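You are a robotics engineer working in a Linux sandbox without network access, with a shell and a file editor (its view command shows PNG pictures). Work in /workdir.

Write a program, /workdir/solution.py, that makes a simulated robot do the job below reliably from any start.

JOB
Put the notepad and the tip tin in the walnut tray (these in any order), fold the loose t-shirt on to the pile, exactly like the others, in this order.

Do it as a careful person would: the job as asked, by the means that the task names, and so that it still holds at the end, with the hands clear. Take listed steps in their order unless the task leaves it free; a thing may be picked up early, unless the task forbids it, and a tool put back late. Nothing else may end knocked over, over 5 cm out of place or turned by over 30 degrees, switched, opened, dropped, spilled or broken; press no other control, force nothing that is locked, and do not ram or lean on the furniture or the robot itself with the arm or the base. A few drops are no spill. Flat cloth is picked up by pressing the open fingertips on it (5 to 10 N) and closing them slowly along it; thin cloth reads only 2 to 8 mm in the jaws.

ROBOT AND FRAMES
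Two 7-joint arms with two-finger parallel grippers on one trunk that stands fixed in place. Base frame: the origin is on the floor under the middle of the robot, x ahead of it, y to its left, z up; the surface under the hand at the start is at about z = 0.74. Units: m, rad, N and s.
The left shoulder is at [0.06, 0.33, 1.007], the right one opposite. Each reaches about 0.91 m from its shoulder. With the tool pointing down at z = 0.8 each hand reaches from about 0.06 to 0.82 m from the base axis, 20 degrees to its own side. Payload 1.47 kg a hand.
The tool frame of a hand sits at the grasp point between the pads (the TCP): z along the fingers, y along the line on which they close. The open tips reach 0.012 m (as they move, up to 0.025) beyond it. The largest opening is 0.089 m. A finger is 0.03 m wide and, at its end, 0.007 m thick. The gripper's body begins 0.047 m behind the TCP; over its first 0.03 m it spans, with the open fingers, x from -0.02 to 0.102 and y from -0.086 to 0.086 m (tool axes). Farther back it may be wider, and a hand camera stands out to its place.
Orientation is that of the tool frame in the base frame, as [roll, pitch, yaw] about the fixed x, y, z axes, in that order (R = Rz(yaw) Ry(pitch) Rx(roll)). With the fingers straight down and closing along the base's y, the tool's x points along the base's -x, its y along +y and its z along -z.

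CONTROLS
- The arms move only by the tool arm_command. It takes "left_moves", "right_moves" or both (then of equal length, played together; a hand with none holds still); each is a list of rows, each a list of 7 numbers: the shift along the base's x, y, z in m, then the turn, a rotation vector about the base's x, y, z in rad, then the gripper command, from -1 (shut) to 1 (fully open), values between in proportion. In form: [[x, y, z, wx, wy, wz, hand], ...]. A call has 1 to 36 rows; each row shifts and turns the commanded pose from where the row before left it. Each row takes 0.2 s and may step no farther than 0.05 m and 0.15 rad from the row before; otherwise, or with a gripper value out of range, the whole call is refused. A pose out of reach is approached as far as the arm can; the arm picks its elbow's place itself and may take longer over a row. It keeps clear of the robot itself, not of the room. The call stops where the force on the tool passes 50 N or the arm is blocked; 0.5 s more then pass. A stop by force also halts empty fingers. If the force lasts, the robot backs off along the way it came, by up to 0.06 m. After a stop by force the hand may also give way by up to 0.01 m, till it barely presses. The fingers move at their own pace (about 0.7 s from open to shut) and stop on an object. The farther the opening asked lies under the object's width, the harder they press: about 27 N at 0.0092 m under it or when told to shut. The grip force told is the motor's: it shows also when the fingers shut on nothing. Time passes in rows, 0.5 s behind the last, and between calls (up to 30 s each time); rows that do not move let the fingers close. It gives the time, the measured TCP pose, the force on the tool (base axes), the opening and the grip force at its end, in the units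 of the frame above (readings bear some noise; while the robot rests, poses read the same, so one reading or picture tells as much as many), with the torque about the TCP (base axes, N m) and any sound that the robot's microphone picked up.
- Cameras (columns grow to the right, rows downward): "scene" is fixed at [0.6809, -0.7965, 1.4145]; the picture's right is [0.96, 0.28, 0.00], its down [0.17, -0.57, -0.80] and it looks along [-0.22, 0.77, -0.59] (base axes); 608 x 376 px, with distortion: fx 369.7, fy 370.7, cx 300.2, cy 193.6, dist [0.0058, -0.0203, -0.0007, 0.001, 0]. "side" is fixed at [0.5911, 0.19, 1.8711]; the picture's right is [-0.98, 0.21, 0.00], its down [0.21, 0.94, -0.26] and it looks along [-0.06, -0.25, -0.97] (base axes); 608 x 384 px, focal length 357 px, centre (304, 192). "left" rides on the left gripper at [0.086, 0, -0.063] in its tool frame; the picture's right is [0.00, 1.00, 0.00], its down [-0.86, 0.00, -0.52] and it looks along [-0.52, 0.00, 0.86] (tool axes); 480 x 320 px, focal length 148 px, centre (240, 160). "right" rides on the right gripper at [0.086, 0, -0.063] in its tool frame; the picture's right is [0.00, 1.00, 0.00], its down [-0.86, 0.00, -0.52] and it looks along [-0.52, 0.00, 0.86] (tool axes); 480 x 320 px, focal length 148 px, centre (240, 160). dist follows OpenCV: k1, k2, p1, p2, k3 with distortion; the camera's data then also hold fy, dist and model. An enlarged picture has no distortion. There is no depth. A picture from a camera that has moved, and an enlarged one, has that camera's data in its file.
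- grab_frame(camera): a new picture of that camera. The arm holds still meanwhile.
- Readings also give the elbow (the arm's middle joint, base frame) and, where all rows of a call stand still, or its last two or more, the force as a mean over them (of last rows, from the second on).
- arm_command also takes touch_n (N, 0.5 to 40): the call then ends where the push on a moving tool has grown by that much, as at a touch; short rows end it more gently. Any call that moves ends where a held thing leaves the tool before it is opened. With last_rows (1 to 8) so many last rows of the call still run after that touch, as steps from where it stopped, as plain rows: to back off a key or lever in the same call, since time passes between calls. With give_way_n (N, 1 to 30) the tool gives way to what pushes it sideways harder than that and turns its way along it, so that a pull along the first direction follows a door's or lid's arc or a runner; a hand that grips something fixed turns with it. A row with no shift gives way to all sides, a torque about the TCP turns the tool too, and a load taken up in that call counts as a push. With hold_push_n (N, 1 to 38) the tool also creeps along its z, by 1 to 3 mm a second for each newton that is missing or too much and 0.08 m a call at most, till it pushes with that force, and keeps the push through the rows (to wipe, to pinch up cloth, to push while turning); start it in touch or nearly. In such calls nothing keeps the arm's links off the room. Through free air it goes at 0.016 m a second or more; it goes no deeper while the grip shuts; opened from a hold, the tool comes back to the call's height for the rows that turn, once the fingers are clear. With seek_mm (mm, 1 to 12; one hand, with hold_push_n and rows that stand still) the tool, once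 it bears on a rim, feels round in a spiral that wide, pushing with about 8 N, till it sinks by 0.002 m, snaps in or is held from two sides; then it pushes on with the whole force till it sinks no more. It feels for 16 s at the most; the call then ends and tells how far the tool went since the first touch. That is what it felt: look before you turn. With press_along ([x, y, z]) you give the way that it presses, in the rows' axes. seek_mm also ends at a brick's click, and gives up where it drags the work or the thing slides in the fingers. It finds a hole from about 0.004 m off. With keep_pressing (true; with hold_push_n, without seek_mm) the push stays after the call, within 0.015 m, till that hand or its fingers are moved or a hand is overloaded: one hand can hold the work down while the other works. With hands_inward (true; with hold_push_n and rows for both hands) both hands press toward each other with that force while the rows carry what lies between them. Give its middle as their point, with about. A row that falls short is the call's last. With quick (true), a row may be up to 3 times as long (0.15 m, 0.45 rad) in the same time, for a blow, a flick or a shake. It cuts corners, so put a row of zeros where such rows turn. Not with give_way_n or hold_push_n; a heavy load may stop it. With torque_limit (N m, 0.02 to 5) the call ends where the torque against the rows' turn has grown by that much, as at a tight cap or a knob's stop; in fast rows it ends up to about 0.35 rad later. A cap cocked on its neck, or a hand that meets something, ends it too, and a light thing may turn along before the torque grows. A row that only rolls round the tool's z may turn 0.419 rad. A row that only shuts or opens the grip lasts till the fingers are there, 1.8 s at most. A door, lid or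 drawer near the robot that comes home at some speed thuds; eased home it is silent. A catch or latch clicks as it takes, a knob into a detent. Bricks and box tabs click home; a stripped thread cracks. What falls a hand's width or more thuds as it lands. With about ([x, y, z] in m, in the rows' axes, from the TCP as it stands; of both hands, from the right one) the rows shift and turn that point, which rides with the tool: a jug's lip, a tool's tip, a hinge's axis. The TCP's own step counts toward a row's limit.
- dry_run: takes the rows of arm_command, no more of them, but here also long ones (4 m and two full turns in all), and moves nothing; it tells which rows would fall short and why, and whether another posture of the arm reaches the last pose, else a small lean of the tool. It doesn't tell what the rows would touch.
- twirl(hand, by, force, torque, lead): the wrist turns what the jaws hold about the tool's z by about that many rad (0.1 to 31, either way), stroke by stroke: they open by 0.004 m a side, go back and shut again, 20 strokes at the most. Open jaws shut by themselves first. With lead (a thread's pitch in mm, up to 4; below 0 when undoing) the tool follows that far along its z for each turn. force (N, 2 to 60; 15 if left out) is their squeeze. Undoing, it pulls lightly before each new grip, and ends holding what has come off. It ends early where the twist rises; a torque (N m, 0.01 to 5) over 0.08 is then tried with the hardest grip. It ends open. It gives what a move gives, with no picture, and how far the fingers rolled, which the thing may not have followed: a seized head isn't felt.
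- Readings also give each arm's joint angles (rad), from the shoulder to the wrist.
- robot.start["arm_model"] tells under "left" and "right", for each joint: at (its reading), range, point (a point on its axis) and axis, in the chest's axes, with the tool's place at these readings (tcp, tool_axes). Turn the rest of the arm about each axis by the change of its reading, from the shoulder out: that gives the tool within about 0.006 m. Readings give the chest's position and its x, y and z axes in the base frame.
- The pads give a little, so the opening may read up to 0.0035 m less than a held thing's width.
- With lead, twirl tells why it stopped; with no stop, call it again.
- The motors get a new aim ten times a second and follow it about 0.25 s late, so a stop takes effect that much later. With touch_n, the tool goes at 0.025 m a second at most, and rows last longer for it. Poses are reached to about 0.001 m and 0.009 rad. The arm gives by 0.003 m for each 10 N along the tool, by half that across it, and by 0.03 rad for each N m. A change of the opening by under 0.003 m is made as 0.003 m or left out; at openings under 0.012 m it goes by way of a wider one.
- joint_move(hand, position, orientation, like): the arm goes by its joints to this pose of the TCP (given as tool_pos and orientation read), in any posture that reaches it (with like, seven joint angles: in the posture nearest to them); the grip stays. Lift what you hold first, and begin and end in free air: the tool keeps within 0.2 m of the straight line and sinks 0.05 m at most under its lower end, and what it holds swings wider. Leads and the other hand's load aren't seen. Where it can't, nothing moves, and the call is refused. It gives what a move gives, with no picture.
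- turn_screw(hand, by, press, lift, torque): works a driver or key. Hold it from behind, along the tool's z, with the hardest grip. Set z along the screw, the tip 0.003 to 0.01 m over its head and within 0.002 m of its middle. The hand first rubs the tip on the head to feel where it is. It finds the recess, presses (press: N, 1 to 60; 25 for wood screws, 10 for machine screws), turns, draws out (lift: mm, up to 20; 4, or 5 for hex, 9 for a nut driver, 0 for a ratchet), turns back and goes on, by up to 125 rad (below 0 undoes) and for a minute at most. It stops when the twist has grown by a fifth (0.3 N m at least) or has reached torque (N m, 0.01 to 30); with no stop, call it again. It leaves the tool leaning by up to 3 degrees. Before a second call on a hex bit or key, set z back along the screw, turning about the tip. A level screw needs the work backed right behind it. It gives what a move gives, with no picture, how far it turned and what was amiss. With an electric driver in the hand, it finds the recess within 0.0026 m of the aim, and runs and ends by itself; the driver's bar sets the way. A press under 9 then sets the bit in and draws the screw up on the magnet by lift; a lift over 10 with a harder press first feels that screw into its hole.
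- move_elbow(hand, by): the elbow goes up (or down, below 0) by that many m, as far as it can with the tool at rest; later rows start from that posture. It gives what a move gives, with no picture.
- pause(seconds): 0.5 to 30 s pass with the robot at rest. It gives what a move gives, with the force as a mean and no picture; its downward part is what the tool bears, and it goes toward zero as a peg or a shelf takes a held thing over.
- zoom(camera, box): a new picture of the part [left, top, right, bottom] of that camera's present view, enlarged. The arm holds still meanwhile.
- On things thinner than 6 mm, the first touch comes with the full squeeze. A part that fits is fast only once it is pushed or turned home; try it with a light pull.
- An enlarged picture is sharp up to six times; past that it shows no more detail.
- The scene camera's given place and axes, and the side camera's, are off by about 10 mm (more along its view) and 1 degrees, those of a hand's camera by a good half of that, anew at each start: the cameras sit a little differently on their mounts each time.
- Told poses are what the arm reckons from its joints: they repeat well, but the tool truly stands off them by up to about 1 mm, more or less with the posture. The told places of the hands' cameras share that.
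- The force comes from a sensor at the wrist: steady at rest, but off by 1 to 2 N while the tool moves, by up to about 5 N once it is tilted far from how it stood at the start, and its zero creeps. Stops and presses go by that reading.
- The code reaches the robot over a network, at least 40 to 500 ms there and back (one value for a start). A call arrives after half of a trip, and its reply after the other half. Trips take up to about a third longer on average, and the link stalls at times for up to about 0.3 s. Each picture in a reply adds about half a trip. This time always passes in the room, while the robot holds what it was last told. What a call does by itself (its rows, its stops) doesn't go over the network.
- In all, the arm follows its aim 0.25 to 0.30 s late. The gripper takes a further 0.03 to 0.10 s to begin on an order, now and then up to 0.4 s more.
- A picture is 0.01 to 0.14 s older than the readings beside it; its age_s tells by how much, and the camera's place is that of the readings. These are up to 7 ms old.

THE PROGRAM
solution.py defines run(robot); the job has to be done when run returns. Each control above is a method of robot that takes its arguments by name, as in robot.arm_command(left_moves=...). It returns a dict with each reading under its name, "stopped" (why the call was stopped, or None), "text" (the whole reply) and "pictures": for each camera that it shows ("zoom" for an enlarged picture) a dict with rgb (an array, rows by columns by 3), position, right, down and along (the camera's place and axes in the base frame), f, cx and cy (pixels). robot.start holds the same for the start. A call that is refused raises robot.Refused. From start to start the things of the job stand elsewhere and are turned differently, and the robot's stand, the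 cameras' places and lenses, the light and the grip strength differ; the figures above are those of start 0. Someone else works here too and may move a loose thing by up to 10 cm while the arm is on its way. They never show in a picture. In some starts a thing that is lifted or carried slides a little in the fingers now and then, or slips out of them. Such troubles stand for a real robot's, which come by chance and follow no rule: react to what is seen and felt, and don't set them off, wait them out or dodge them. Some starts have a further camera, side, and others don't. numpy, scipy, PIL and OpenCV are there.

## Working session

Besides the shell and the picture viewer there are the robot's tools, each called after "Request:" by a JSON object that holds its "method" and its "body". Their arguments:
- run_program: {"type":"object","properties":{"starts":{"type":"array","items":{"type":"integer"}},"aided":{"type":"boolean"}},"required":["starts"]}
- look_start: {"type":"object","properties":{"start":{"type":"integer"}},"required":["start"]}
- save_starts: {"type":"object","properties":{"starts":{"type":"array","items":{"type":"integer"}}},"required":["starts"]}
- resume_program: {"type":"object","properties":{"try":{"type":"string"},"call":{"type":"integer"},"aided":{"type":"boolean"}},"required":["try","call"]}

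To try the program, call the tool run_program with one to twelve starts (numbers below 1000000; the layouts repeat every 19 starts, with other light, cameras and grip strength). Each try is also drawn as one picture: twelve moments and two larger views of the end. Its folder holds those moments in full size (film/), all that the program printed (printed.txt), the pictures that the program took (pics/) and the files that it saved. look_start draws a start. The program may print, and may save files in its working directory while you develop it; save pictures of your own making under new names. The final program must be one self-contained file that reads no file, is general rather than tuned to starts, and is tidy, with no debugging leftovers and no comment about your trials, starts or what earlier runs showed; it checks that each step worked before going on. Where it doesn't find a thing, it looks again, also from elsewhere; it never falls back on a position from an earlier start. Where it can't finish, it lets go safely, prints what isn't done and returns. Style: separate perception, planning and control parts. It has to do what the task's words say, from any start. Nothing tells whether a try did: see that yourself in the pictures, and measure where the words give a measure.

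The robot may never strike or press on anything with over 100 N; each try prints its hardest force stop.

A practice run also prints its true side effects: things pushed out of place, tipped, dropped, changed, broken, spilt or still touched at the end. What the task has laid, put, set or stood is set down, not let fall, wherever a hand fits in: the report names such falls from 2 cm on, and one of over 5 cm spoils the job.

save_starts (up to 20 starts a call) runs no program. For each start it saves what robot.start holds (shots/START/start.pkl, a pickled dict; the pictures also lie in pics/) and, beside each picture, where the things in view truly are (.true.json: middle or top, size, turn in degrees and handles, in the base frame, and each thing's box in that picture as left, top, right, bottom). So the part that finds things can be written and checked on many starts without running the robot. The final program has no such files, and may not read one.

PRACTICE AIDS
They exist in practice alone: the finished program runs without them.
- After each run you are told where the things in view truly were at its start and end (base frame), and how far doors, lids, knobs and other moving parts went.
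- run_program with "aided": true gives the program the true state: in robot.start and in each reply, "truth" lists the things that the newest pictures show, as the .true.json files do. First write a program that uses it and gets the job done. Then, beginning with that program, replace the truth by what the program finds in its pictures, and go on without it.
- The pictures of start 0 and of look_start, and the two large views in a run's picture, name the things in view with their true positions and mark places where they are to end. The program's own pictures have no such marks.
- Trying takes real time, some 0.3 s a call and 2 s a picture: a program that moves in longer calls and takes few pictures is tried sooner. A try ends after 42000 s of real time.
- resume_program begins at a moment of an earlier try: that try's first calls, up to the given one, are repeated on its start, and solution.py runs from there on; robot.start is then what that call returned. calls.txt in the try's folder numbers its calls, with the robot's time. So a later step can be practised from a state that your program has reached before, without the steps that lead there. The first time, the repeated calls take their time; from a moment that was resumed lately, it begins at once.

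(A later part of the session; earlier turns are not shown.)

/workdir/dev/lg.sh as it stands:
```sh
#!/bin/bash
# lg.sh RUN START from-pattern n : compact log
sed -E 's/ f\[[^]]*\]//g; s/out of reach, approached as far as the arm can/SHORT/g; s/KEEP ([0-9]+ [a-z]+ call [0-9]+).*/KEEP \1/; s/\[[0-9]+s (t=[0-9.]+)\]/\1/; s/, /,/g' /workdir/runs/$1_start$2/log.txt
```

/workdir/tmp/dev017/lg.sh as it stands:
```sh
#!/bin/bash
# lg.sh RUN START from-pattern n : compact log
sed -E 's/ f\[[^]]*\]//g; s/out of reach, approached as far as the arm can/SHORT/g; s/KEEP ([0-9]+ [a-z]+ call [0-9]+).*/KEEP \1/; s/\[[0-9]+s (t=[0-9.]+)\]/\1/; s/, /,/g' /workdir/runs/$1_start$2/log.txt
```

View /workdir/tmp/a.png

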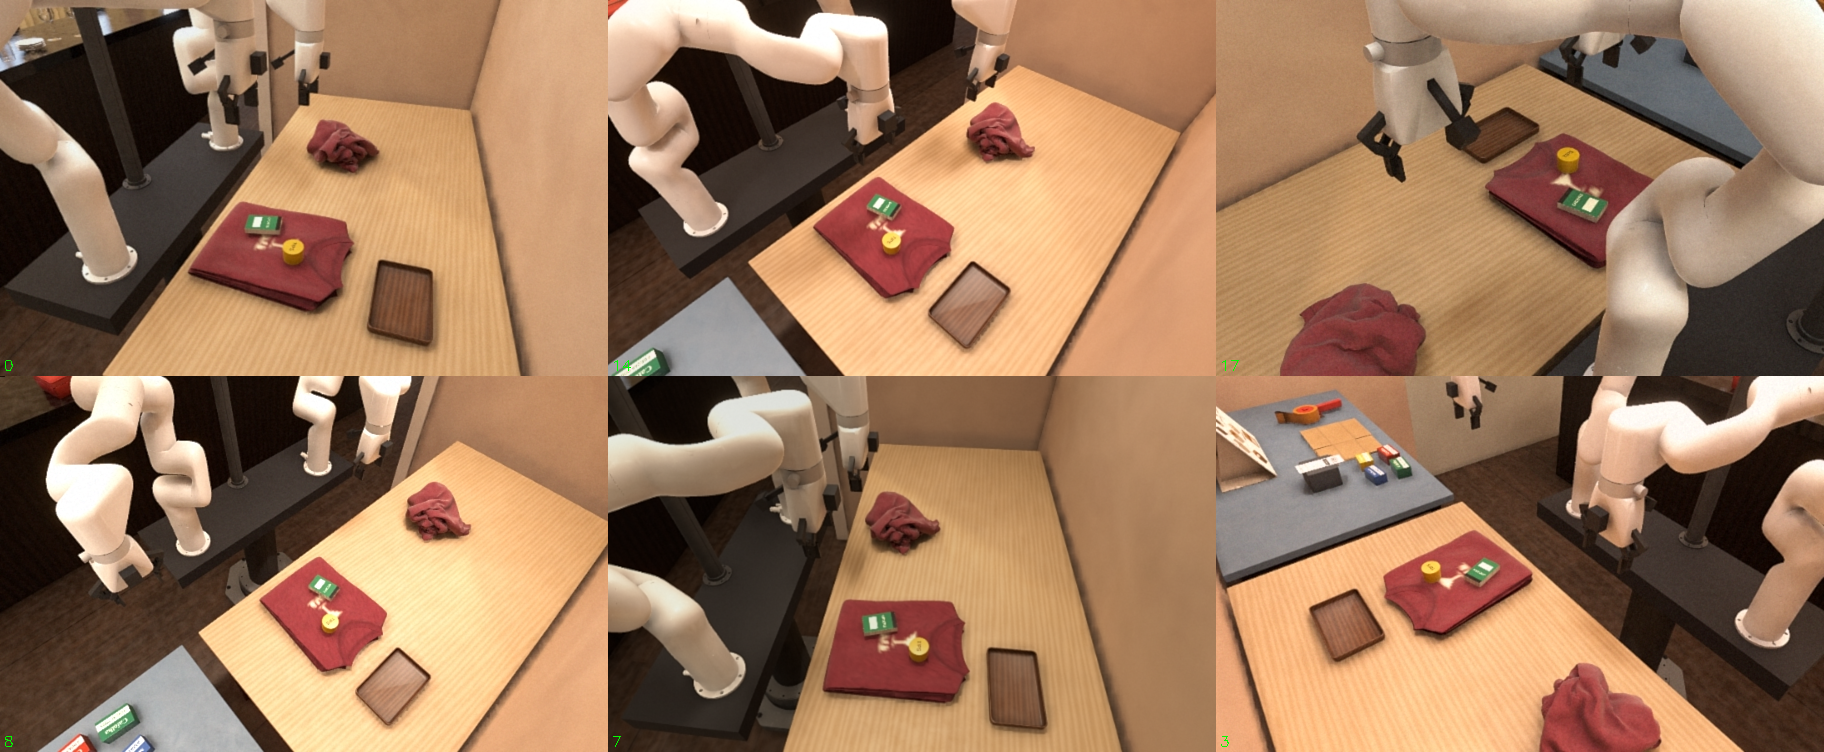

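```bash
cd /workdir; dev/lg.sh 019 0 | awk '/tip/ && !f {f=1} f' | cut -c1-210 | head -150
```

```text
    tip tin Box(centre=([ 0.499,-0.215]),size=(0.05,0.046),yaw=1.5707) 0.78 Box(centre=([ 0.762,-0.239]),size=(0.128,0.198),yaw=0.0)
36 t=43.1  | [0.361,0.329,1.3] w0.0887 | [0.498,-0.215,0.942] w0.0780
38 t=44.5  | [0.361,0.329,1.3] w0.0887 | [0.497,-0.214,0.84] w0.0780
39 t=48.6 touch | [0.361,0.329,1.3] w0.0887 | [0.497,-0.214,0.796] w0.0780
    floor 0.7799 True Box(centre=([ 0.497,-0.215]),size=(0.05,0.038),yaw=1.5707)
40 t=50.5  | [0.361,0.329,1.3] w0.0887 | [0.497,-0.216,0.806] w0.0493
41 t=51.4  | [0.361,0.329,1.3] w0.0887 | [0.497,-0.216,0.817] w0.0493
43 t=53.6  | [0.361,0.329,1.3] w0.0887 | [0.762,-0.288,0.816] w0.0493
44 t=57.9 touch | [0.361,0.329,1.3] w0.0887 | [0.763,-0.288,0.771] w0.0493
    foot 0.7444
45 t=59.8  | [0.361,0.329,1.3] w0.0887 | [0.762,-0.288,0.86] w0.0623
46 t=61.3  | [0.362,0.329,1.3] w0.0887 | [0.59,-0.181,1.177] w0.0884
48 t=62.4  | [0.362,0.329,1.299] w0.0887 | [0.511,-0.179,1.176] w0.0884
    tip tin Box(centre=([ 0.77 ,-0.289]),size=(0.054,0.052),yaw=1.5707) 0.74 Box(centre=([ 0.762,-0.241]),size=(0.1279,0.1979),yaw=0.0)
50 t=63.5  | [0.36,0.329,1.301] w0.0887 | [0.589,-0.176,1.183] w0.0884
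52 t=65.3  | [0.361,0.329,1.3] w0.0887 | [0.511,-0.18,1.173] w0.0884
    notepad Box(centre=([ 0.39 ,-0.132]),size=(0.0828,0.0527),yaw=0.2267) 0.78 Box(centre=([ 0.761,-0.241]),size=(0.1259,0.1979),yaw=0.0)
54 t=66.8  | [0.36,0.329,1.3] w0.0887 | [0.39,-0.132,0.92] w0.0835
56 t=68.2  | [0.361,0.329,1.3] w0.0887 | [0.391,-0.13,0.818] w0.0835
57 t=71.0 touch | [0.361,0.329,1.3] w0.0887 | [0.391,-0.13,0.793] w0.0824
    floor 0.7783 True Box(centre=([ 0.391,-0.13 ]),size=(0.0815,0.0533),yaw=0.1973)
58 t=73.3  | [0.361,0.329,1.3] w0.0887 | [0.39,-0.13,0.804] w0.0551
59 t=75.0  | [0.361,0.329,1.3] w0.0887 | [0.39,-0.13,0.817] w0.0551
61 t=77.8  | [0.361,0.329,1.3] w0.0887 | [0.761,-0.201,0.816] w0.0551
62 t=82.2 touch | [0.361,0.329,1.3] w0.0887 | [0.762,-0.201,0.77] w0.0551
    foot 0.7441
63 t=84.0  | [0.361,0.329,1.3] w0.0887 | [0.761,-0.201,0.859] w0.0673
64 t=85.7  | [0.361,0.329,1.3] w0.0887 | [0.591,-0.18,1.176] w0.0887
66 t=86.7  | [0.362,0.329,1.299] w0.0887 | [0.51,-0.179,1.177] w0.0887
    notepad Box(centre=([ 0.761,-0.199]),size=(0.082,0.054),yaw=0.0) 0.74 Box(centre=([ 0.762,-0.24 ]),size=(0.128,0.2),yaw=0.0)
68 t=88.1  | [0.361,0.329,1.3] w0.0887 | [0.39,-0.177,1.181] w0.0887
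70 t=89.9  | [0.361,0.33,1.349] w0.0887 | [0.39,-0.177,1.23] w0.0887
71 t=91.4  | [0.461,0.341,1.257] w0.0887 | [0.39,-0.178,1.23] w0.0887
72 t=92.6  | [0.461,0.342,1.257] w0.0887 | [0.389,-0.179,1.158] w0.0887
    KEEP 1 see call 73
74 t=94.6  | [0.43,0.458,1.138] w0.0887 | [0.389,-0.179,1.158] w0.0887
    tip [0.502 0.659] Stance(xy=([0.467,0.467]),yaw=1.3727,lean=0.0)
76 t=97.3  | [0.466,0.467,0.819] w0.0447 | [0.389,-0.179,1.158] w0.0887
77 t=98.3  | [0.467,0.467,0.769] w0.0452 | [0.389,-0.179,1.158] w0.0887
78 t=101.4  | [0.468,0.467,0.768] w0.0035 | [0.389,-0.179,1.158] w0.0887
79 t=105.7  | [0.426,0.021,1.568] w0.0035 | [0.388,-0.178,1.157] w0.0887
80 t=110.5  | [0.43,0.68,1.129] w0.0032 | [0.388,-0.178,1.157] w0.0887
81 t=112.6  | [0.43,0.68,1.129] w0.0032 | [0.4,0.081,1.109] w0.0887
    KEEP 2 line call 82
83 t=115.4  | [0.429,0.68,1.129] w0.0032 | [0.538,0.167,0.816] w0.0548
84 t=116.2  | [0.429,0.68,1.129] w0.0032 | [0.539,0.168,0.771] w0.0548
85 t=120.3  | [0.429,0.68,1.129] w0.0032 | [0.538,0.168,0.767] w0.0041
86 t=121.3  | [0.429,0.68,1.129] w0.0032 | [0.538,0.166,0.782] w0.0035
87 t=124.5  | [0.309,0.682,1.249] w0.0032 | [0.308,0.021,1.251] w0.0035
88 t=128.5 touch | [0.309,0.751,1.248] w0.0032 | [0.308,-0.049,1.25] w0.0035
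    diagonal 0.7843 -0.0087 0.6979
89 [732s t=None]  every row is in reach | [0.309,0.751,1.248] w0.0032 | [0.308,-0.049,1.25] w0.0035
    dry ok
90 t=133.0  | [0.696,0.775,0.8] w0.0032 | [0.698,-0.009,0.798] w0.0035
91 t=135.3  | [0.696,0.776,0.8] w0.0032 | [0.693,-0.011,0.898] w0.0600
92 t=137.8  | [0.696,0.776,0.8] w0.0032 | [0.412,0.142,1.161] w0.0887
    KEEP 3 diag call 93
    left at [0.257 0.623] shoulder 1.0 logo 1.0364
    shoulder Stance(xy=([0.322,0.371]),yaw=0.9034,lean=0.2571)
94 t=140.2  right hand SHORT: row 3 (row 3: the arm would meet the other arm; short by 0.069 m and 0.192 rad) | [0.696,0.776,0.801] w0.0032 | [0.329,0.314,0.95] w0.0400
95 t=141.6  right hand SHORT: row 3 (row 3: the arm would meet the other arm; short by 0.035 m and 0.035 rad) | [0.696,0.776,0.8] w0.0032 | [0.325,0.346,0.85] w0.0400
96 t=142.4  right hand SHORT: row 1 (row 1: the arm would meet the other arm; short by 0.041 m and 0.035 rad) | [0.696,0.776,0.8] w0.0032 | [0.325,0.346,0.85] w0.0400
    MISHAP a hand did not get to its place
97 t=144.8 stopped in row 6 (left hand): the arm was blocked (upper arm on the other arm); the commanded pose is now the measured one | [0.679,0.777,0.868] w0.0597 | [0.323,0.349,0.857] w0.0400
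98 t=145.4 stopped in row 1 (left hand): the arm was blocked (upper arm on the other arm); the commanded pose is now the measured one | [0.678,0.778,0.867] w0.0884 | [0.323,0.35,0.858] w0.0884
99 t=146.2 stopped (left hand): the arm was blocked (arm near the other arm); the commanded pose is now the measured one | [0.678,0.778,0.867] w0.0884 | [0.323,0.35,0.858] w0.0887
100 t=148.8  | [0.678,0.778,0.867] w0.0884 | [0.388,-0.179,1.158] w0.0887
    KEEP 4 see call 101
102 t=151.5  left hand SHORT: row 8 (row 8: the arm would meet the other arm; short by 0.058 m and 0.105 rad) | [0.376,-0.054,0.963] w0.0397 | [0.388,-0.179,1.157] w0.0887
103 t=153.2  left hand SHORT: row 1 (row 1: the arm would meet the other arm; short by 0.044 m and 0.035 rad) | [0.376,-0.055,0.961] w0.0397 | [0.388,-0.178,1.157] w0.0887
104 t=154.0  left hand SHORT: row 1 (row 1: the arm would meet the other arm; short by 0.043 m and 0.035 rad) | [0.375,-0.055,0.959] w0.0397 | [0.388,-0.178,1.157] w0.0887
    MISHAP a hand did not get to its place
105 t=155.1  | [0.376,-0.055,1.01] w0.0887 | [0.388,-0.179,1.208] w0.0887
106 t=157.1  | [0.46,0.342,1.258] w0.0887 | [0.388,-0.179,1.207] w0.0887
107 t=158.1  | [0.46,0.342,1.258] w0.0887 | [0.388,-0.179,1.157] w0.0887
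    KEEP 5 see call 108
    hold side {'left': Stance(xy=([0.714,0.767]),yaw=0.7712,lean=0.3500),'right': Stance(xy=([0.333,0.337]),yaw=0.7712,lean=0.2051)} corner off 0.0062
109 t=160.8  | [0.714,0.768,0.828] w0.0400 | [0.331,0.338,0.825] w0.0403
110 t=162.0  | [0.714,0.765,0.77] w0.0400 | [0.336,0.335,0.769] w0.0403
111 t=165.7  | [0.717,0.766,0.77] w0.0041 | [0.338,0.337,0.769] w0.0041
112 t=167.3  | [0.715,0.767,0.783] w0.0035 | [0.337,0.336,0.782] w0.0041
113 t=170.8  | [0.478,0.596,1.348] w0.0035 | [0.478,0.061,1.3] w0.0035
114 t=173.6 touch | [0.479,0.637,1.353] w0.0035 | [0.478,0.02,1.297] w0.0035
    side 0.6073 towards True
115 [1273s t=None]  every row is in reach | [0.479,0.637,1.353] w0.0035 | [0.478,0.02,1.297] w0.0035
    dry ok
116 t=179.2  | [0.252,0.669,0.783] w0.0035 | [0.299,0.06,0.783] w0.0035
117 t=182.2  | [0.251,0.668,0.882] w0.0397 | [0.299,0.061,0.882] w0.0397
118 t=183.6  | [0.252,0.668,0.932] w0.0887 | [0.298,0.061,0.933] w0.0884
119 t=186.2  | [0.46,0.342,1.257] w0.0887 | [0.298,0.061,0.933] w0.0884
120 t=188.1  | [0.461,0.342,1.257] w0.0887 | [0.388,-0.179,1.158] w0.0884
    KEEP 6 see call 121
    shirt [ 0.436 -0.003] [[-0.997  0.028] [-0.039  0.991]] logo 1.0305 flat True collar 1.00 far shoulder 1.00 far side 1.00 hem 1.00
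    tuck 0.1210 0.115 {'left': Stance(xy=([0.296,0.651]),yaw=1.6099,lean=0.0),'right': Stance(xy=([0.314,0.048]),yaw=1.6099,lean=0.0)}
122 t=190.3  | [0.295,0.651,0.818] w0.0391 | [0.313,0.048,0.819] w0.0400
123 t=192.1  | [0.297,0.651,0.772] w0.0391 | [0.314,0.049,0.77] w0.0400
124 t=195.7  | [0.298,0.653,0.767] w0.0023 | [0.315,0.051,0.767] w0.0043
125 t=197.1  | [0.297,0.651,0.784] w0.0023 | [0.314,0.049,0.783] w0.0041
126 t=198.8 touch | [0.297,0.666,0.784] w0.0023 | [0.314,0.034,0.783] w0.0041
127 t=203.0  | [0.28,0.662,0.783] w0.0023 | [0.299,0.037,0.783] w0.0041
128 t=206.0  | [0.28,0.662,0.883] w0.0397 | [0.299,0.036,0.883] w0.0400
129 t=207.4  | [0.28,0.661,0.932] w0.0887 | [0.298,0.037,0.933] w0.0887
130 t=209.3  | [0.461,0.34,1.258] w0.0887 | [0.298,0.037,0.933] w0.0887
131 t=211.4  | [0.46,0.341,1.258] w0.0887 | [0.388,-0.179,1.158] w0.0887
    KEEP 7 see call 132
    shirt [ 0.399 -0.012] [[-0.995  0.037] [-0.027  0.996]] logo 1.0647 flat True collar 1.00 far shoulder 1.00 far side 1.00 hem 0.95
    near fold [0.114 0.116]
    tuck -0.1329 -0.1213 {'left': Stance(xy=([0.502,0.64 ]),yaw=1.5978,lean=0.0),'right': Stance(xy=([0.529,0.037]),yaw=1.5978,lean=0.0)}
133 t=214.4  | [0.501,0.64,0.819] w0.0400 | [0.529,0.037,0.82] w0.0400
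134 t=215.6  | [0.502,0.64,0.769] w0.0400 | [0.53,0.037,0.77] w0.0400
135 t=223.2  | [0.504,0.641,0.768] w0.0081 | [0.531,0.039,0.767] w0.0041
136 t=224.6  | [0.502,0.639,0.783] w0.0041 | [0.529,0.038,0.782] w0.0041
137 t=226.1 touch | [0.502,0.65,0.782] w0.0041 | [0.531,0.028,0.782] w0.0041
138 t=230.5  | [0.517,0.646,0.784] w0.0041 | [0.545,0.031,0.782] w0.0041
139 t=233.5  | [0.516,0.647,0.884] w0.0400 | [0.544,0.031,0.882] w0.0400
140 t=234.9  | [0.516,0.646,0.933] w0.0884 | [0.545,0.031,0.932] w0.0887
141 t=236.6  | [0.46,0.341,1.258] w0.0884 | [0.544,0.031,0.932] w0.0887
142 t=238.8  | [0.46,0.341,1.257] w0.0884 | [0.388,-0.179,1.157] w0.0887
    KEEP 8 see call 143
    strip Box(centre=([0.403,0.667]),size=(0.68,0.286),yaw=1.6215) 0.6816 [[0.117 0.115 0.119 0.117 0.111 0.109 0.111 0.117] [0.124 0.12  0.114 0.112 0.112 0.11  0.114 0.122]]
    shift 0.0
    cross {'left': Stance(xy=([0.496,0.355]),yaw=0.0507,lean=0.0),'right': Stance(xy=([0.341,0.347]),yaw=0.0507,lean=0.25)}
    KEEP 9 before call 144
145 t=242.4  | [0.496,0.355,0.822] w0.0496 | [0.34,0.348,0.826] w0.0499
146 t=244.2  | [0.496,0.355,0.772] w0.0496 | [0.342,0.346,0.773] w0.0499
147 t=248.3  | [0.499,0.356,0.769] w0.0041 | [0.345,0.347,0.772] w0.0041
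148 t=249.3  | [0.497,0.355,0.784] w0.0035 | [0.343,0.346,0.786] w0.0035
149 t=252.0  | [0.497,0.354,0.8] w0.0499 | [0.342,0.347,0.805] w0.0496
150 t=253.0  | [0.496,0.355,0.771] w0.0499 | [0.341,0.346,0.772] w0.0496
151 t=256.8  | [0.498,0.355,0.77] w0.0084 | [0.344,0.349,0.772] w0.0072
152 t=258.4  | [0.496,0.355,0.786] w0.0072 | [0.344,0.347,0.786] w0.0072
153 t=261.7  right hand SHORT: row 8 (row 8: the arm would meet the other arm; short by 0.024 m and 0.052 rad) | [0.493,0.299,1.085] w0.0072 | [0.343,0.276,1.067] w0.0072
154 t=263.4  | [0.484,0.261,1.19] w0.0067 | [0.352,0.181,1.189] w0.0072
155 t=264.6 touch | [0.488,0.265,1.19] w0.0067 | [0.349,0.179,1.19] w0.0072
156 [2578s t=None]  left hand would fall short: row 6,7,12 (row 6: joint 1 at its end (1 is at the shoulder); short by 0.028 m and 0.07 rad; another posture of the arm reaches the last pose) | [0.488,0.265,1.19
    dry left hand would fall short: row 6,7,12 (row 6: joint 1 at its end (1 is at the shoulder); short by 0.028 m and 0.07 rad; another posture of the arm reaches the last pos
157 [2583s t=None]  left hand would fall short: row 6,7,12 (row 6: joint 1 at its end (1 is at the shoulder); short by 0.016 m and 0.035 rad; another posture of the arm reaches the last pose) | [0.488,0.265,1.1
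    dry left hand would fall short: row 6,7,12 (row 6: joint 1 at its end (1 is at the shoulder); short by 0.016 m and 0.035 rad; another posture of the arm reaches the last po
158 [2588s t=None]  left hand would fall short: row 6,7,12 (row 6: joint 1 at its end (1 is at the shoulder); short by 0.031 m and 0.07 rad; another posture of the arm reaches the last pose) | [0.488,0.265,1.19
    dry left hand would fall short: row 6,7,12 (row 6: joint 1 at its end (1 is at the shoulder); short by 0.031 m and 0.07 rad; another posture of the arm reaches the last pos
159 [2593s t=None]  left hand would fall short: row 6,7,12 (row 6: joint 1 at its end (1 is at the shoulder); short by 0.018 m and 0.035 rad; another posture of the arm reaches the last pose) | [0.488,0.265,1.1
    dry left hand would fall short: row 6,7,12 (row 6: joint 1 at its end (1 is at the shoulder); short by 0.018 m and 0.035 rad; another posture of the arm reaches the last po
160 [2598s t=None]  left hand would fall short: row 6,7,12 (row 6: joint 1 at its end (1 is at the shoulder); short by 0.033 m and 0.07 rad; another posture of the arm reaches the last pose) | [0.488,0.265,1.19
    dry left hand would fall short: row 6,7,12 (row 6: joint 1 at its end (1 is at the shoulder); short by 0.033 m and 0.07 rad; another posture of the arm reaches the last pos
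161 [2602s t=None]  left hand would fall short: row 5,6,11 (row 5: joint 1 at its end (1 is at the shoulder); short by 0.022 m and 0.035 rad; another posture of the arm reaches the last pose) | [0.488,0.265,1.1
    dry left hand would fall short: row 5,6,11 (row 5: joint 1 at its end (1 is at the shoulder); short by 0.022 m and 0.035 rad; another posture of the arm reaches the last po
162 [2606s t=None]  left hand would fall short: row 5,6,11 (row 5: joint 1 at its end (1 is at the shoulder); short by 0.011 m and 0.017 rad; another posture of the arm reaches the last pose) | [0.488,0.265,1.1
    dry left hand would fall short: row 5,6,11 (row 5: joint 1 at its end (1 is at the shoulder); short by 0.011 m and 0.017 rad; another posture of the arm reaches the last po
163 [2610s t=None]  left hand would fall short: row 5,6,10 (row 5: joint 1 at its end (1 is at the shoulder); short by 0.026 m and 0.052 rad; another posture of the arm reaches the last pose) | [0.488,0.265,1.1
    dry left hand would fall short: row 5,6,10 (row 5: joint 1 at its end (1 is at the shoulder); short by 0.026 m and 0.052 rad; another posture of the arm reaches the last po
```

```bash
cd /workdir; for s in 7 8; do echo == $s; dev/lg.sh 019 $s | awk '/cross/ && !f {f=1} f' | grep -v 't=None' | cut -c1-190 | head -60; done
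```

```text
== 7
    cross {'left': Stance(xy=([0.592,0.323]),yaw=0.0824,lean=0.0),'right': Stance(xy=([0.438,0.31 ]),yaw=0.0824,lean=0.25)}
    KEEP 7 before call 129
130 t=276.8  | [0.592,0.323,0.822] w0.0499 | [0.438,0.312,0.826] w0.0496
131 t=279.1  | [0.593,0.322,0.772] w0.0499 | [0.438,0.309,0.772] w0.0496
132 t=288.1  | [0.595,0.323,0.766] w0.0035 | [0.439,0.31,0.773] w0.0064
133 t=290.1  | [0.592,0.323,0.78] w0.0035 | [0.439,0.309,0.787] w0.0061
134 t=292.3  | [0.592,0.322,0.8] w0.0506 | [0.439,0.309,0.787] w0.0061
135 t=293.4  | [0.593,0.323,0.772] w0.0506 | [0.439,0.309,0.787] w0.0061
136 t=298.6  | [0.595,0.322,0.766] w0.0038 | [0.439,0.309,0.787] w0.0061
137 t=299.9  | [0.592,0.323,0.782] w0.0038 | [0.439,0.309,0.787] w0.0061
138 t=302.1  | [0.592,0.322,0.801] w0.0496 | [0.439,0.309,0.787] w0.0061
139 t=303.5  | [0.592,0.322,0.771] w0.0496 | [0.439,0.309,0.787] w0.0061
140 t=308.1  | [0.595,0.322,0.767] w0.0038 | [0.439,0.309,0.787] w0.0061
141 t=309.5  | [0.592,0.322,0.782] w0.0038 | [0.439,0.309,0.787] w0.0061
142 t=311.7  | [0.592,0.323,0.8] w0.0496 | [0.439,0.309,0.787] w0.0061
143 t=312.9  | [0.593,0.322,0.772] w0.0496 | [0.439,0.309,0.787] w0.0061
144 t=321.2  | [0.595,0.322,0.767] w0.0090 | [0.439,0.309,0.787] w0.0061
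145 t=322.9  | [0.592,0.323,0.782] w0.0045 | [0.439,0.309,0.787] w0.0061
    MISHAP the cloth could not be pinched
146 t=325.5  right hand SHORT: row 6 (row 6: the arm would meet the other arm; short by 0.022 m and 0.0 rad) | [0.592,0.323,0.782] w0.0045 | [0.429,0.308,0.863] w0.0602
147 t=329.3  | [0.592,0.323,0.782] w0.0045 | [0.359,-0.33,1.3] w0.0602
148 t=331.9  | [0.592,0.323,0.882] w0.0605 | [0.36,-0.329,1.3] w0.0602
149 t=333.7  | [0.593,0.322,0.932] w0.0890 | [0.36,-0.33,1.35] w0.0890
150 t=336.3  | [0.513,0.322,1.256] w0.0890 | [0.36,-0.33,1.35] w0.0890
151 t=338.7  | [0.513,0.322,1.257] w0.0890 | [0.454,-0.206,1.158] w0.0890
    KEEP 8 see call 152
153 t=341.6  | [0.668,0.072,0.82] w0.0400 | [0.454,-0.206,1.158] w0.0890
154 t=343.8  | [0.666,0.072,0.77] w0.0400 | [0.454,-0.206,1.158] w0.0890
155 t=351.2  | [0.667,0.072,0.768] w0.0080 | [0.454,-0.206,1.158] w0.0890
156 t=353.0  | [0.666,0.073,0.783] w0.0038 | [0.454,-0.206,1.158] w0.0890
157 t=359.2  | [0.48,0.001,1.57] w0.0035 | [0.454,-0.205,1.157] w0.0890
158 t=363.7  | [0.481,0.662,1.129] w0.0035 | [0.454,-0.204,1.157] w0.0890
159 t=366.2  | [0.48,0.662,0.805] w0.0035 | [0.454,-0.205,1.157] w0.0890
160 t=369.1  | [0.48,0.662,0.902] w0.0602 | [0.454,-0.205,1.157] w0.0890
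161 t=370.8  | [0.48,0.662,0.954] w0.0890 | [0.454,-0.205,1.207] w0.0890
162 t=373.1  | [0.512,0.321,1.258] w0.0890 | [0.454,-0.206,1.207] w0.0890
163 t=374.5  | [0.512,0.322,1.258] w0.0890 | [0.454,-0.206,1.157] w0.0890
    KEEP 9 see call 164
165 t=377.4  | [0.483,0.142,1.138] w0.0890 | [0.454,-0.205,1.158] w0.0890
    tip [0.504 0.144] Stance(xy=([0.501,0.166]),yaw=-1.6511,lean=0.0)
167 t=381.3  | [0.501,0.166,0.82] w0.0448 | [0.454,-0.205,1.158] w0.0890
168 t=382.7  | [0.502,0.165,0.768] w0.0448 | [0.454,-0.205,1.158] w0.0890
169 t=386.3  | [0.503,0.164,0.767] w0.0038 | [0.454,-0.205,1.158] w0.0890
170 t=391.6  left hand SHORT: row 13 (row 13: joint 7 at its end (1 is at the shoulder); short by 0.007 m and 0.052 rad) | [0.481,0.198,1.221] w0.0032 | [0.455,-0.205,1.158] w0.0890
171 t=393.7  left hand SHORT: row 1 (row 1: joint 7 at its end (1 is at the shoulder); short by 0.022 m and 0.14 rad) | [0.482,0.197,1.222] w0.0032 | [0.454,-0.206,1.158] w0.0890
172 t=394.9  left hand SHORT: row 1 (row 1: joint 7 at its end (1 is at the shoulder); short by 0.022 m and 0.14 rad) | [0.482,0.197,1.222] w0.0032 | [0.454,-0.205,1.158] w0.0890
173 t=396.1  left hand SHORT: row 1 (row 1: joint 7 at its end (1 is at the shoulder); short by 0.022 m and 0.14 rad) | [0.482,0.197,1.221] w0.0032 | [0.454,-0.206,1.158] w0.0890
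174 t=397.4  left hand SHORT: row 1 (row 1: joint 7 at its end (1 is at the shoulder); short by 0.022 m and 0.14 rad) | [0.482,0.197,1.222] w0.0032 | [0.454,-0.205,1.157] w0.0890
175 t=398.6  left hand SHORT: row 1 (row 1: joint 7 at its end (1 is at the shoulder); short by 0.022 m and 0.14 rad) | [0.482,0.197,1.222] w0.0032 | [0.454,-0.205,1.157] w0.0890
176 t=399.8  left hand SHORT: row 1 (row 1: joint 7 at its end (1 is at the shoulder); short by 0.022 m and 0.14 rad) | [0.482,0.197,1.222] w0.0032 | [0.453,-0.206,1.158] w0.0890
177 t=401.0  left hand SHORT: row 1 (row 1: joint 7 at its end (1 is at the shoulder); short by 0.022 m and 0.14 rad) | [0.482,0.197,1.222] w0.0032 | [0.454,-0.206,1.157] w0.0890
178 t=402.3  left hand SHORT: row 1 (row 1: joint 7 at its end (1 is at the shoulder); short by 0.022 m and 0.14 rad) | [0.482,0.197,1.222] w0.0032 | [0.455,-0.205,1.159] w0.0890
179 t=403.5  left hand SHORT: row 1 (row 1: joint 7 at its end (1 is at the shoulder); short by 0.022 m and 0.14 rad) | [0.482,0.197,1.222] w0.0032 | [0.454,-0.206,1.158] w0.0890
180 t=404.7  left hand SHORT: row 1 (row 1: joint 7 at its end (1 is at the shoulder); short by 0.022 m and 0.14 rad) | [0.482,0.197,1.222] w0.0032 | [0.455,-0.206,1.158] w0.0890
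181 t=405.9  left hand SHORT: row 1 (row 1: joint 7 at its end (1 is at the shoulder); short by 0.022 m and 0.14 rad) | [0.482,0.197,1.222] w0.0032 | [0.455,-0.205,1.157] w0.0890
182 t=407.1  left hand SHORT: row 1 (row 1: joint 7 at its end (1 is at the shoulder); short by 0.022 m and 0.14 rad) | [0.482,0.197,1.222] w0.0032 | [0.453,-0.205,1.158] w0.0890
183 t=408.3  left hand SHORT: row 1 (row 1: joint 7 at its end (1 is at the shoulder); short by 0.022 m and 0.14 rad) | [0.482,0.197,1.222] w0.0032 | [0.455,-0.206,1.158] w0.0890
184 t=409.6  left hand SHORT: row 1 (row 1: joint 7 at its end (1 is at the shoulder); short by 0.022 m and 0.14 rad) | [0.482,0.197,1.222] w0.0032 | [0.454,-0.205,1.158] w0.0890
    MISHAP a hand does not get along its way
185 t=410.8  left hand SHORT: row 1 (row 1: joint 7 at its end (1 is at the shoulder); short by 0.036 m and 0.14 rad) | [0.482,0.197,1.222] w0.0032 | [0.454,-0.205,1.158] w0.0890
== 8
    cross {'left': Stance(xy=([0.594,0.352]),yaw=0.0329,lean=0.0),'right': Stance(xy=([0.447,0.347]),yaw=0.2329,lean=0.4499)}
    KEEP 7 before call 132
133 t=246.4  | [0.594,0.351,0.822] w0.0500 | [0.444,0.348,0.829] w0.0496
134 t=248.3  | [0.594,0.351,0.771] w0.0500 | [0.45,0.346,0.774] w0.0496
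135 t=252.1  | [0.595,0.352,0.766] w0.0036 | [0.453,0.347,0.774] w0.0072
136 t=253.2  | [0.593,0.351,0.78] w0.0036 | [0.452,0.346,0.786] w0.0064
137 t=255.2  | [0.594,0.352,0.802] w0.0500 | [0.452,0.346,0.787] w0.0064
138 t=256.2  | [0.594,0.352,0.771] w0.0504 | [0.452,0.346,0.787] w0.0064
139 t=260.1  | [0.596,0.352,0.766] w0.0040 | [0.452,0.346,0.787] w0.0064
140 t=261.1  | [0.593,0.352,0.78] w0.0040 | [0.452,0.346,0.787] w0.0064
141 t=263.2  | [0.594,0.351,0.802] w0.0496 | [0.452,0.346,0.787] w0.0064
142 t=264.3  | [0.594,0.352,0.771] w0.0496 | [0.452,0.346,0.787] w0.0064
143 t=268.2  | [0.596,0.353,0.767] w0.0040 | [0.452,0.346,0.787] w0.0064
144 t=269.2  | [0.593,0.352,0.781] w0.0040 | [0.452,0.346,0.787] w0.0064
145 t=271.1  | [0.594,0.352,0.801] w0.0500 | [0.452,0.346,0.787] w0.0064
146 t=272.1  | [0.594,0.351,0.772] w0.0500 | [0.452,0.346,0.787] w0.0064
147 t=275.8  | [0.596,0.352,0.766] w0.0044 | [0.452,0.346,0.787] w0.0064
148 t=276.7  | [0.593,0.352,0.781] w0.0044 | [0.452,0.346,0.787] w0.0064
    MISHAP the cloth could not be pinched
149 t=279.1  right hand SHORT: row 5 (row 5: the arm would meet the other arm; short by 0.011 m and 0.0 rad) | [0.594,0.351,0.781] w0.0044 | [0.432,0.342,0.872] w0.0596
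150 t=283.3  | [0.594,0.351,0.782] w0.0044 | [0.36,-0.33,1.3] w0.0596
151 t=285.6  | [0.593,0.351,0.882] w0.0596 | [0.36,-0.33,1.3] w0.0596
152 t=286.6  | [0.593,0.351,0.932] w0.0884 | [0.361,-0.33,1.349] w0.0888
153 t=289.3  | [0.609,0.347,1.257] w0.0884 | [0.36,-0.33,1.349] w0.0888
154 t=291.2  | [0.608,0.348,1.257] w0.0884 | [0.55,-0.17,1.157] w0.0888
    KEEP 8 see call 155
156 t=293.5  | [0.645,0.576,0.819] w0.0400 | [0.55,-0.17,1.158] w0.0888
157 t=294.6  | [0.647,0.577,0.771] w0.0400 | [0.55,-0.17,1.158] w0.0888
158 t=302.4  | [0.649,0.578,0.766] w0.0056 | [0.55,-0.17,1.158] w0.0888
159 t=303.8  | [0.648,0.577,0.781] w0.0036 | [0.55,-0.17,1.158] w0.0888
160 t=309.0  | [0.577,0.028,1.57] w0.0036 | [0.55,-0.17,1.158] w0.0888
161 t=313.9  | [0.576,0.687,1.13] w0.0032 | [0.55,-0.17,1.158] w0.0888
162 t=316.9  | [0.575,0.687,0.803] w0.0032 | [0.55,-0.171,1.158] w0.0888
163 t=319.2  | [0.575,0.687,0.902] w0.0600 | [0.551,-0.171,1.157] w0.0888
164 t=320.7  | [0.575,0.687,0.953] w0.0888 | [0.55,-0.171,1.207] w0.0888
165 t=323.4  | [0.609,0.348,1.257] w0.0888 | [0.55,-0.171,1.207] w0.0888
166 t=324.6  | [0.608,0.349,1.257] w0.0888 | [0.551,-0.171,1.158] w0.0888
    KEEP 9 see call 167
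168 t=326.9  | [0.579,0.168,1.138] w0.0888 | [0.55,-0.171,1.157] w0.0888
    tip [0.61  0.141] Stance(xy=([0.608,0.16 ]),yaw=-1.1633,lean=0.0)
170 t=329.8  | [0.607,0.16,0.819] w0.0456 | [0.55,-0.17,1.158] w0.0888
171 t=330.9  | [0.609,0.16,0.769] w0.0456 | [0.55,-0.17,1.158] w0.0888
172 t=338.6  | [0.611,0.16,0.767] w0.0076 | [0.55,-0.17,1.158] w0.0888
173 t=343.6  | [0.573,0.028,1.565] w0.0036 | [0.55,-0.17,1.158] w0.0888
174 t=348.5  | [0.577,0.687,1.13] w0.0036 | [0.55,-0.17,1.158] w0.0888
175 t=349.9  | [0.577,0.687,1.13] w0.0036 | [0.549,0.087,1.108] w0.0888
    KEEP 10 line call 176
177 t=352.8  | [0.577,0.687,1.13] w0.0036 | [0.568,0.224,0.822] w0.0548
178 t=354.7  | [0.577,0.687,1.13] w0.0036 | [0.564,0.225,0.768] w0.0548
179 t=358.5  | [0.577,0.687,1.13] w0.0036 | [0.567,0.227,0.77] w0.0048
180 t=359.6  | [0.577,0.687,1.13] w0.0036 | [0.564,0.226,0.782] w0.0048
181 t=363.0  | [0.404,0.636,1.249] w0.0036 | [0.403,0.028,1.249] w0.0048
182 t=366.2 touch | [0.404,0.685,1.249] w0.0036 | [0.404,-0.022,1.249] w0.0048
    diagonal 0.6925 -0.0022 0.7942
    dry ok
184 t=370.5  | [0.793,0.69,0.798] w0.0036 | [0.793,-0.002,0.799] w0.0048
185 t=372.8  | [0.794,0.69,0.798] w0.0036 | [0.772,-0.012,0.893] w0.0600
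186 t=374.6  | [0.794,0.69,0.798] w0.0036 | [0.504,0.144,1.162] w0.0888
    KEEP 11 diag call 187
188 t=376.8  | [0.794,0.69,0.799] w0.0036 | [0.742,0.001,0.821] w0.0548
```

```bash
cd /workdir; C=5 python3 dev/kv.py 019 line,diag,see 14 17
```

```text
(no output)
```

View /workdir/tmp/a.png

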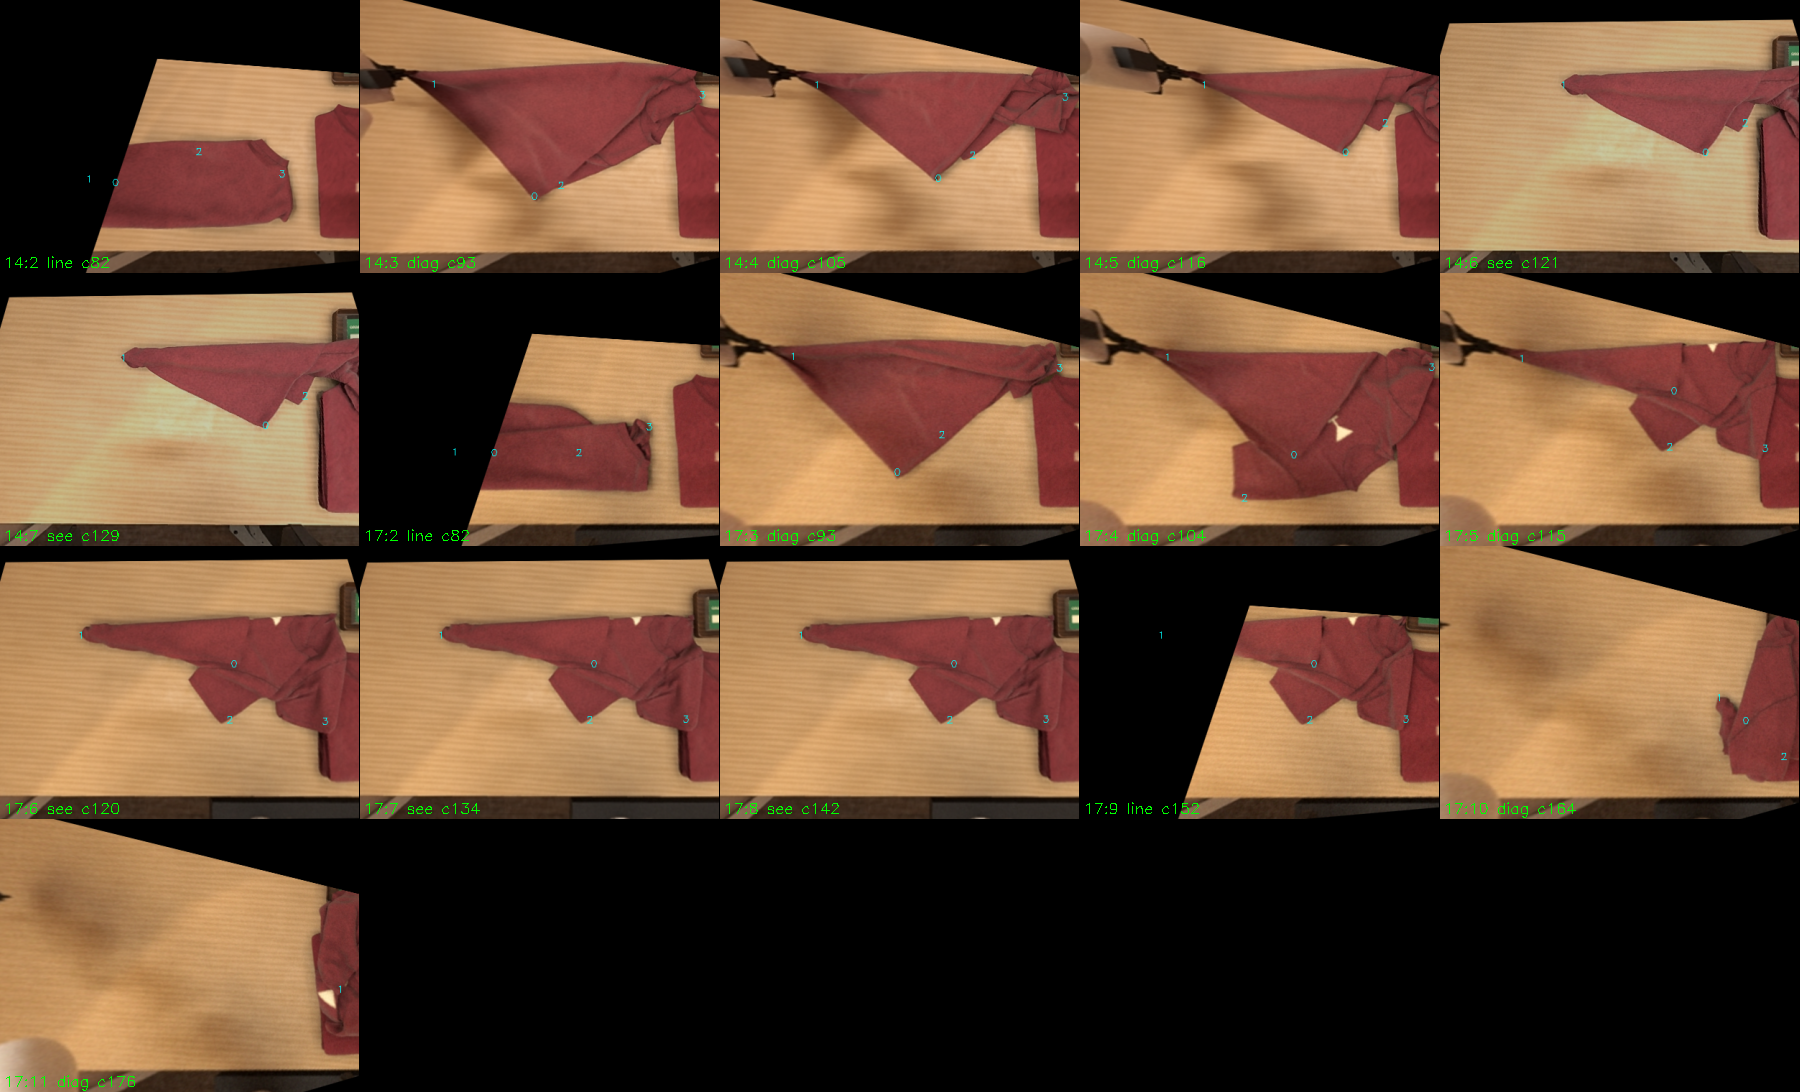

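```bash
cd /workdir; C=6 python3 dev/kv.py 019 line,diag 0:2,3 1:2,3 2:2,3 3:2,3 5:2,3 7:2,3 8:2,3 18:2,3 10:2,3,4,5 13:2,3,4,5; for s in 0 1 2 3 5 7 8 18 10 13 14 17; do echo $s $(grep -m2 -E 'diagonal|left at' runs/019_start$s/log.txt); done
```

```text
0 diagonal 0.7843 -0.0087 0.6979 left at [0.257 0.623] shoulder 1.0 logo 1.0364
1 diagonal 0.7917 -0.1380 0.7479 left at [0.261 0.644] shoulder 1.0 logo 0.9682
2 diagonal 0.8031 -0.1164 0.7979 left at [0.266 0.632] shoulder 1.0 logo 0.9682
3 diagonal 0.7693 -0.0692 0.8310 left at [0.242 0.614] shoulder 1.0 logo 0.9552
5 diagonal 0.7688 -0.0950 0.6479 left at [0.26 0.616] shoulder 1.0 logo 0.9988
7 diagonal 0.7838 -0.0420 0.7499 left at [0.269 0.613] shoulder 1.0 logo 0.9070
8 diagonal 0.7631 -0.0022 0.7942 left at [0.253 0.613] shoulder 1.0 logo 0.9764
18 diagonal 0.7878 -0.0606 0.7499 left at [0.259 0.617] shoulder 1.0 logo 1.0258
10 diagonal 0.7354 -0.1400 0.6999 diagonal 0.7495 -0.1400 0.6999
13 diagonal 0.7364 -0.1215 0.6459 diagonal 0.7806 -0.1215 0.6459
14 diagonal 0.7419 0.0676 0.7399 diagonal 0.6782 0.0676 0.7399
17 diagonal 0.7306 0.0973 0.6419 diagonal 0.6930 0.0973 0.6419
```

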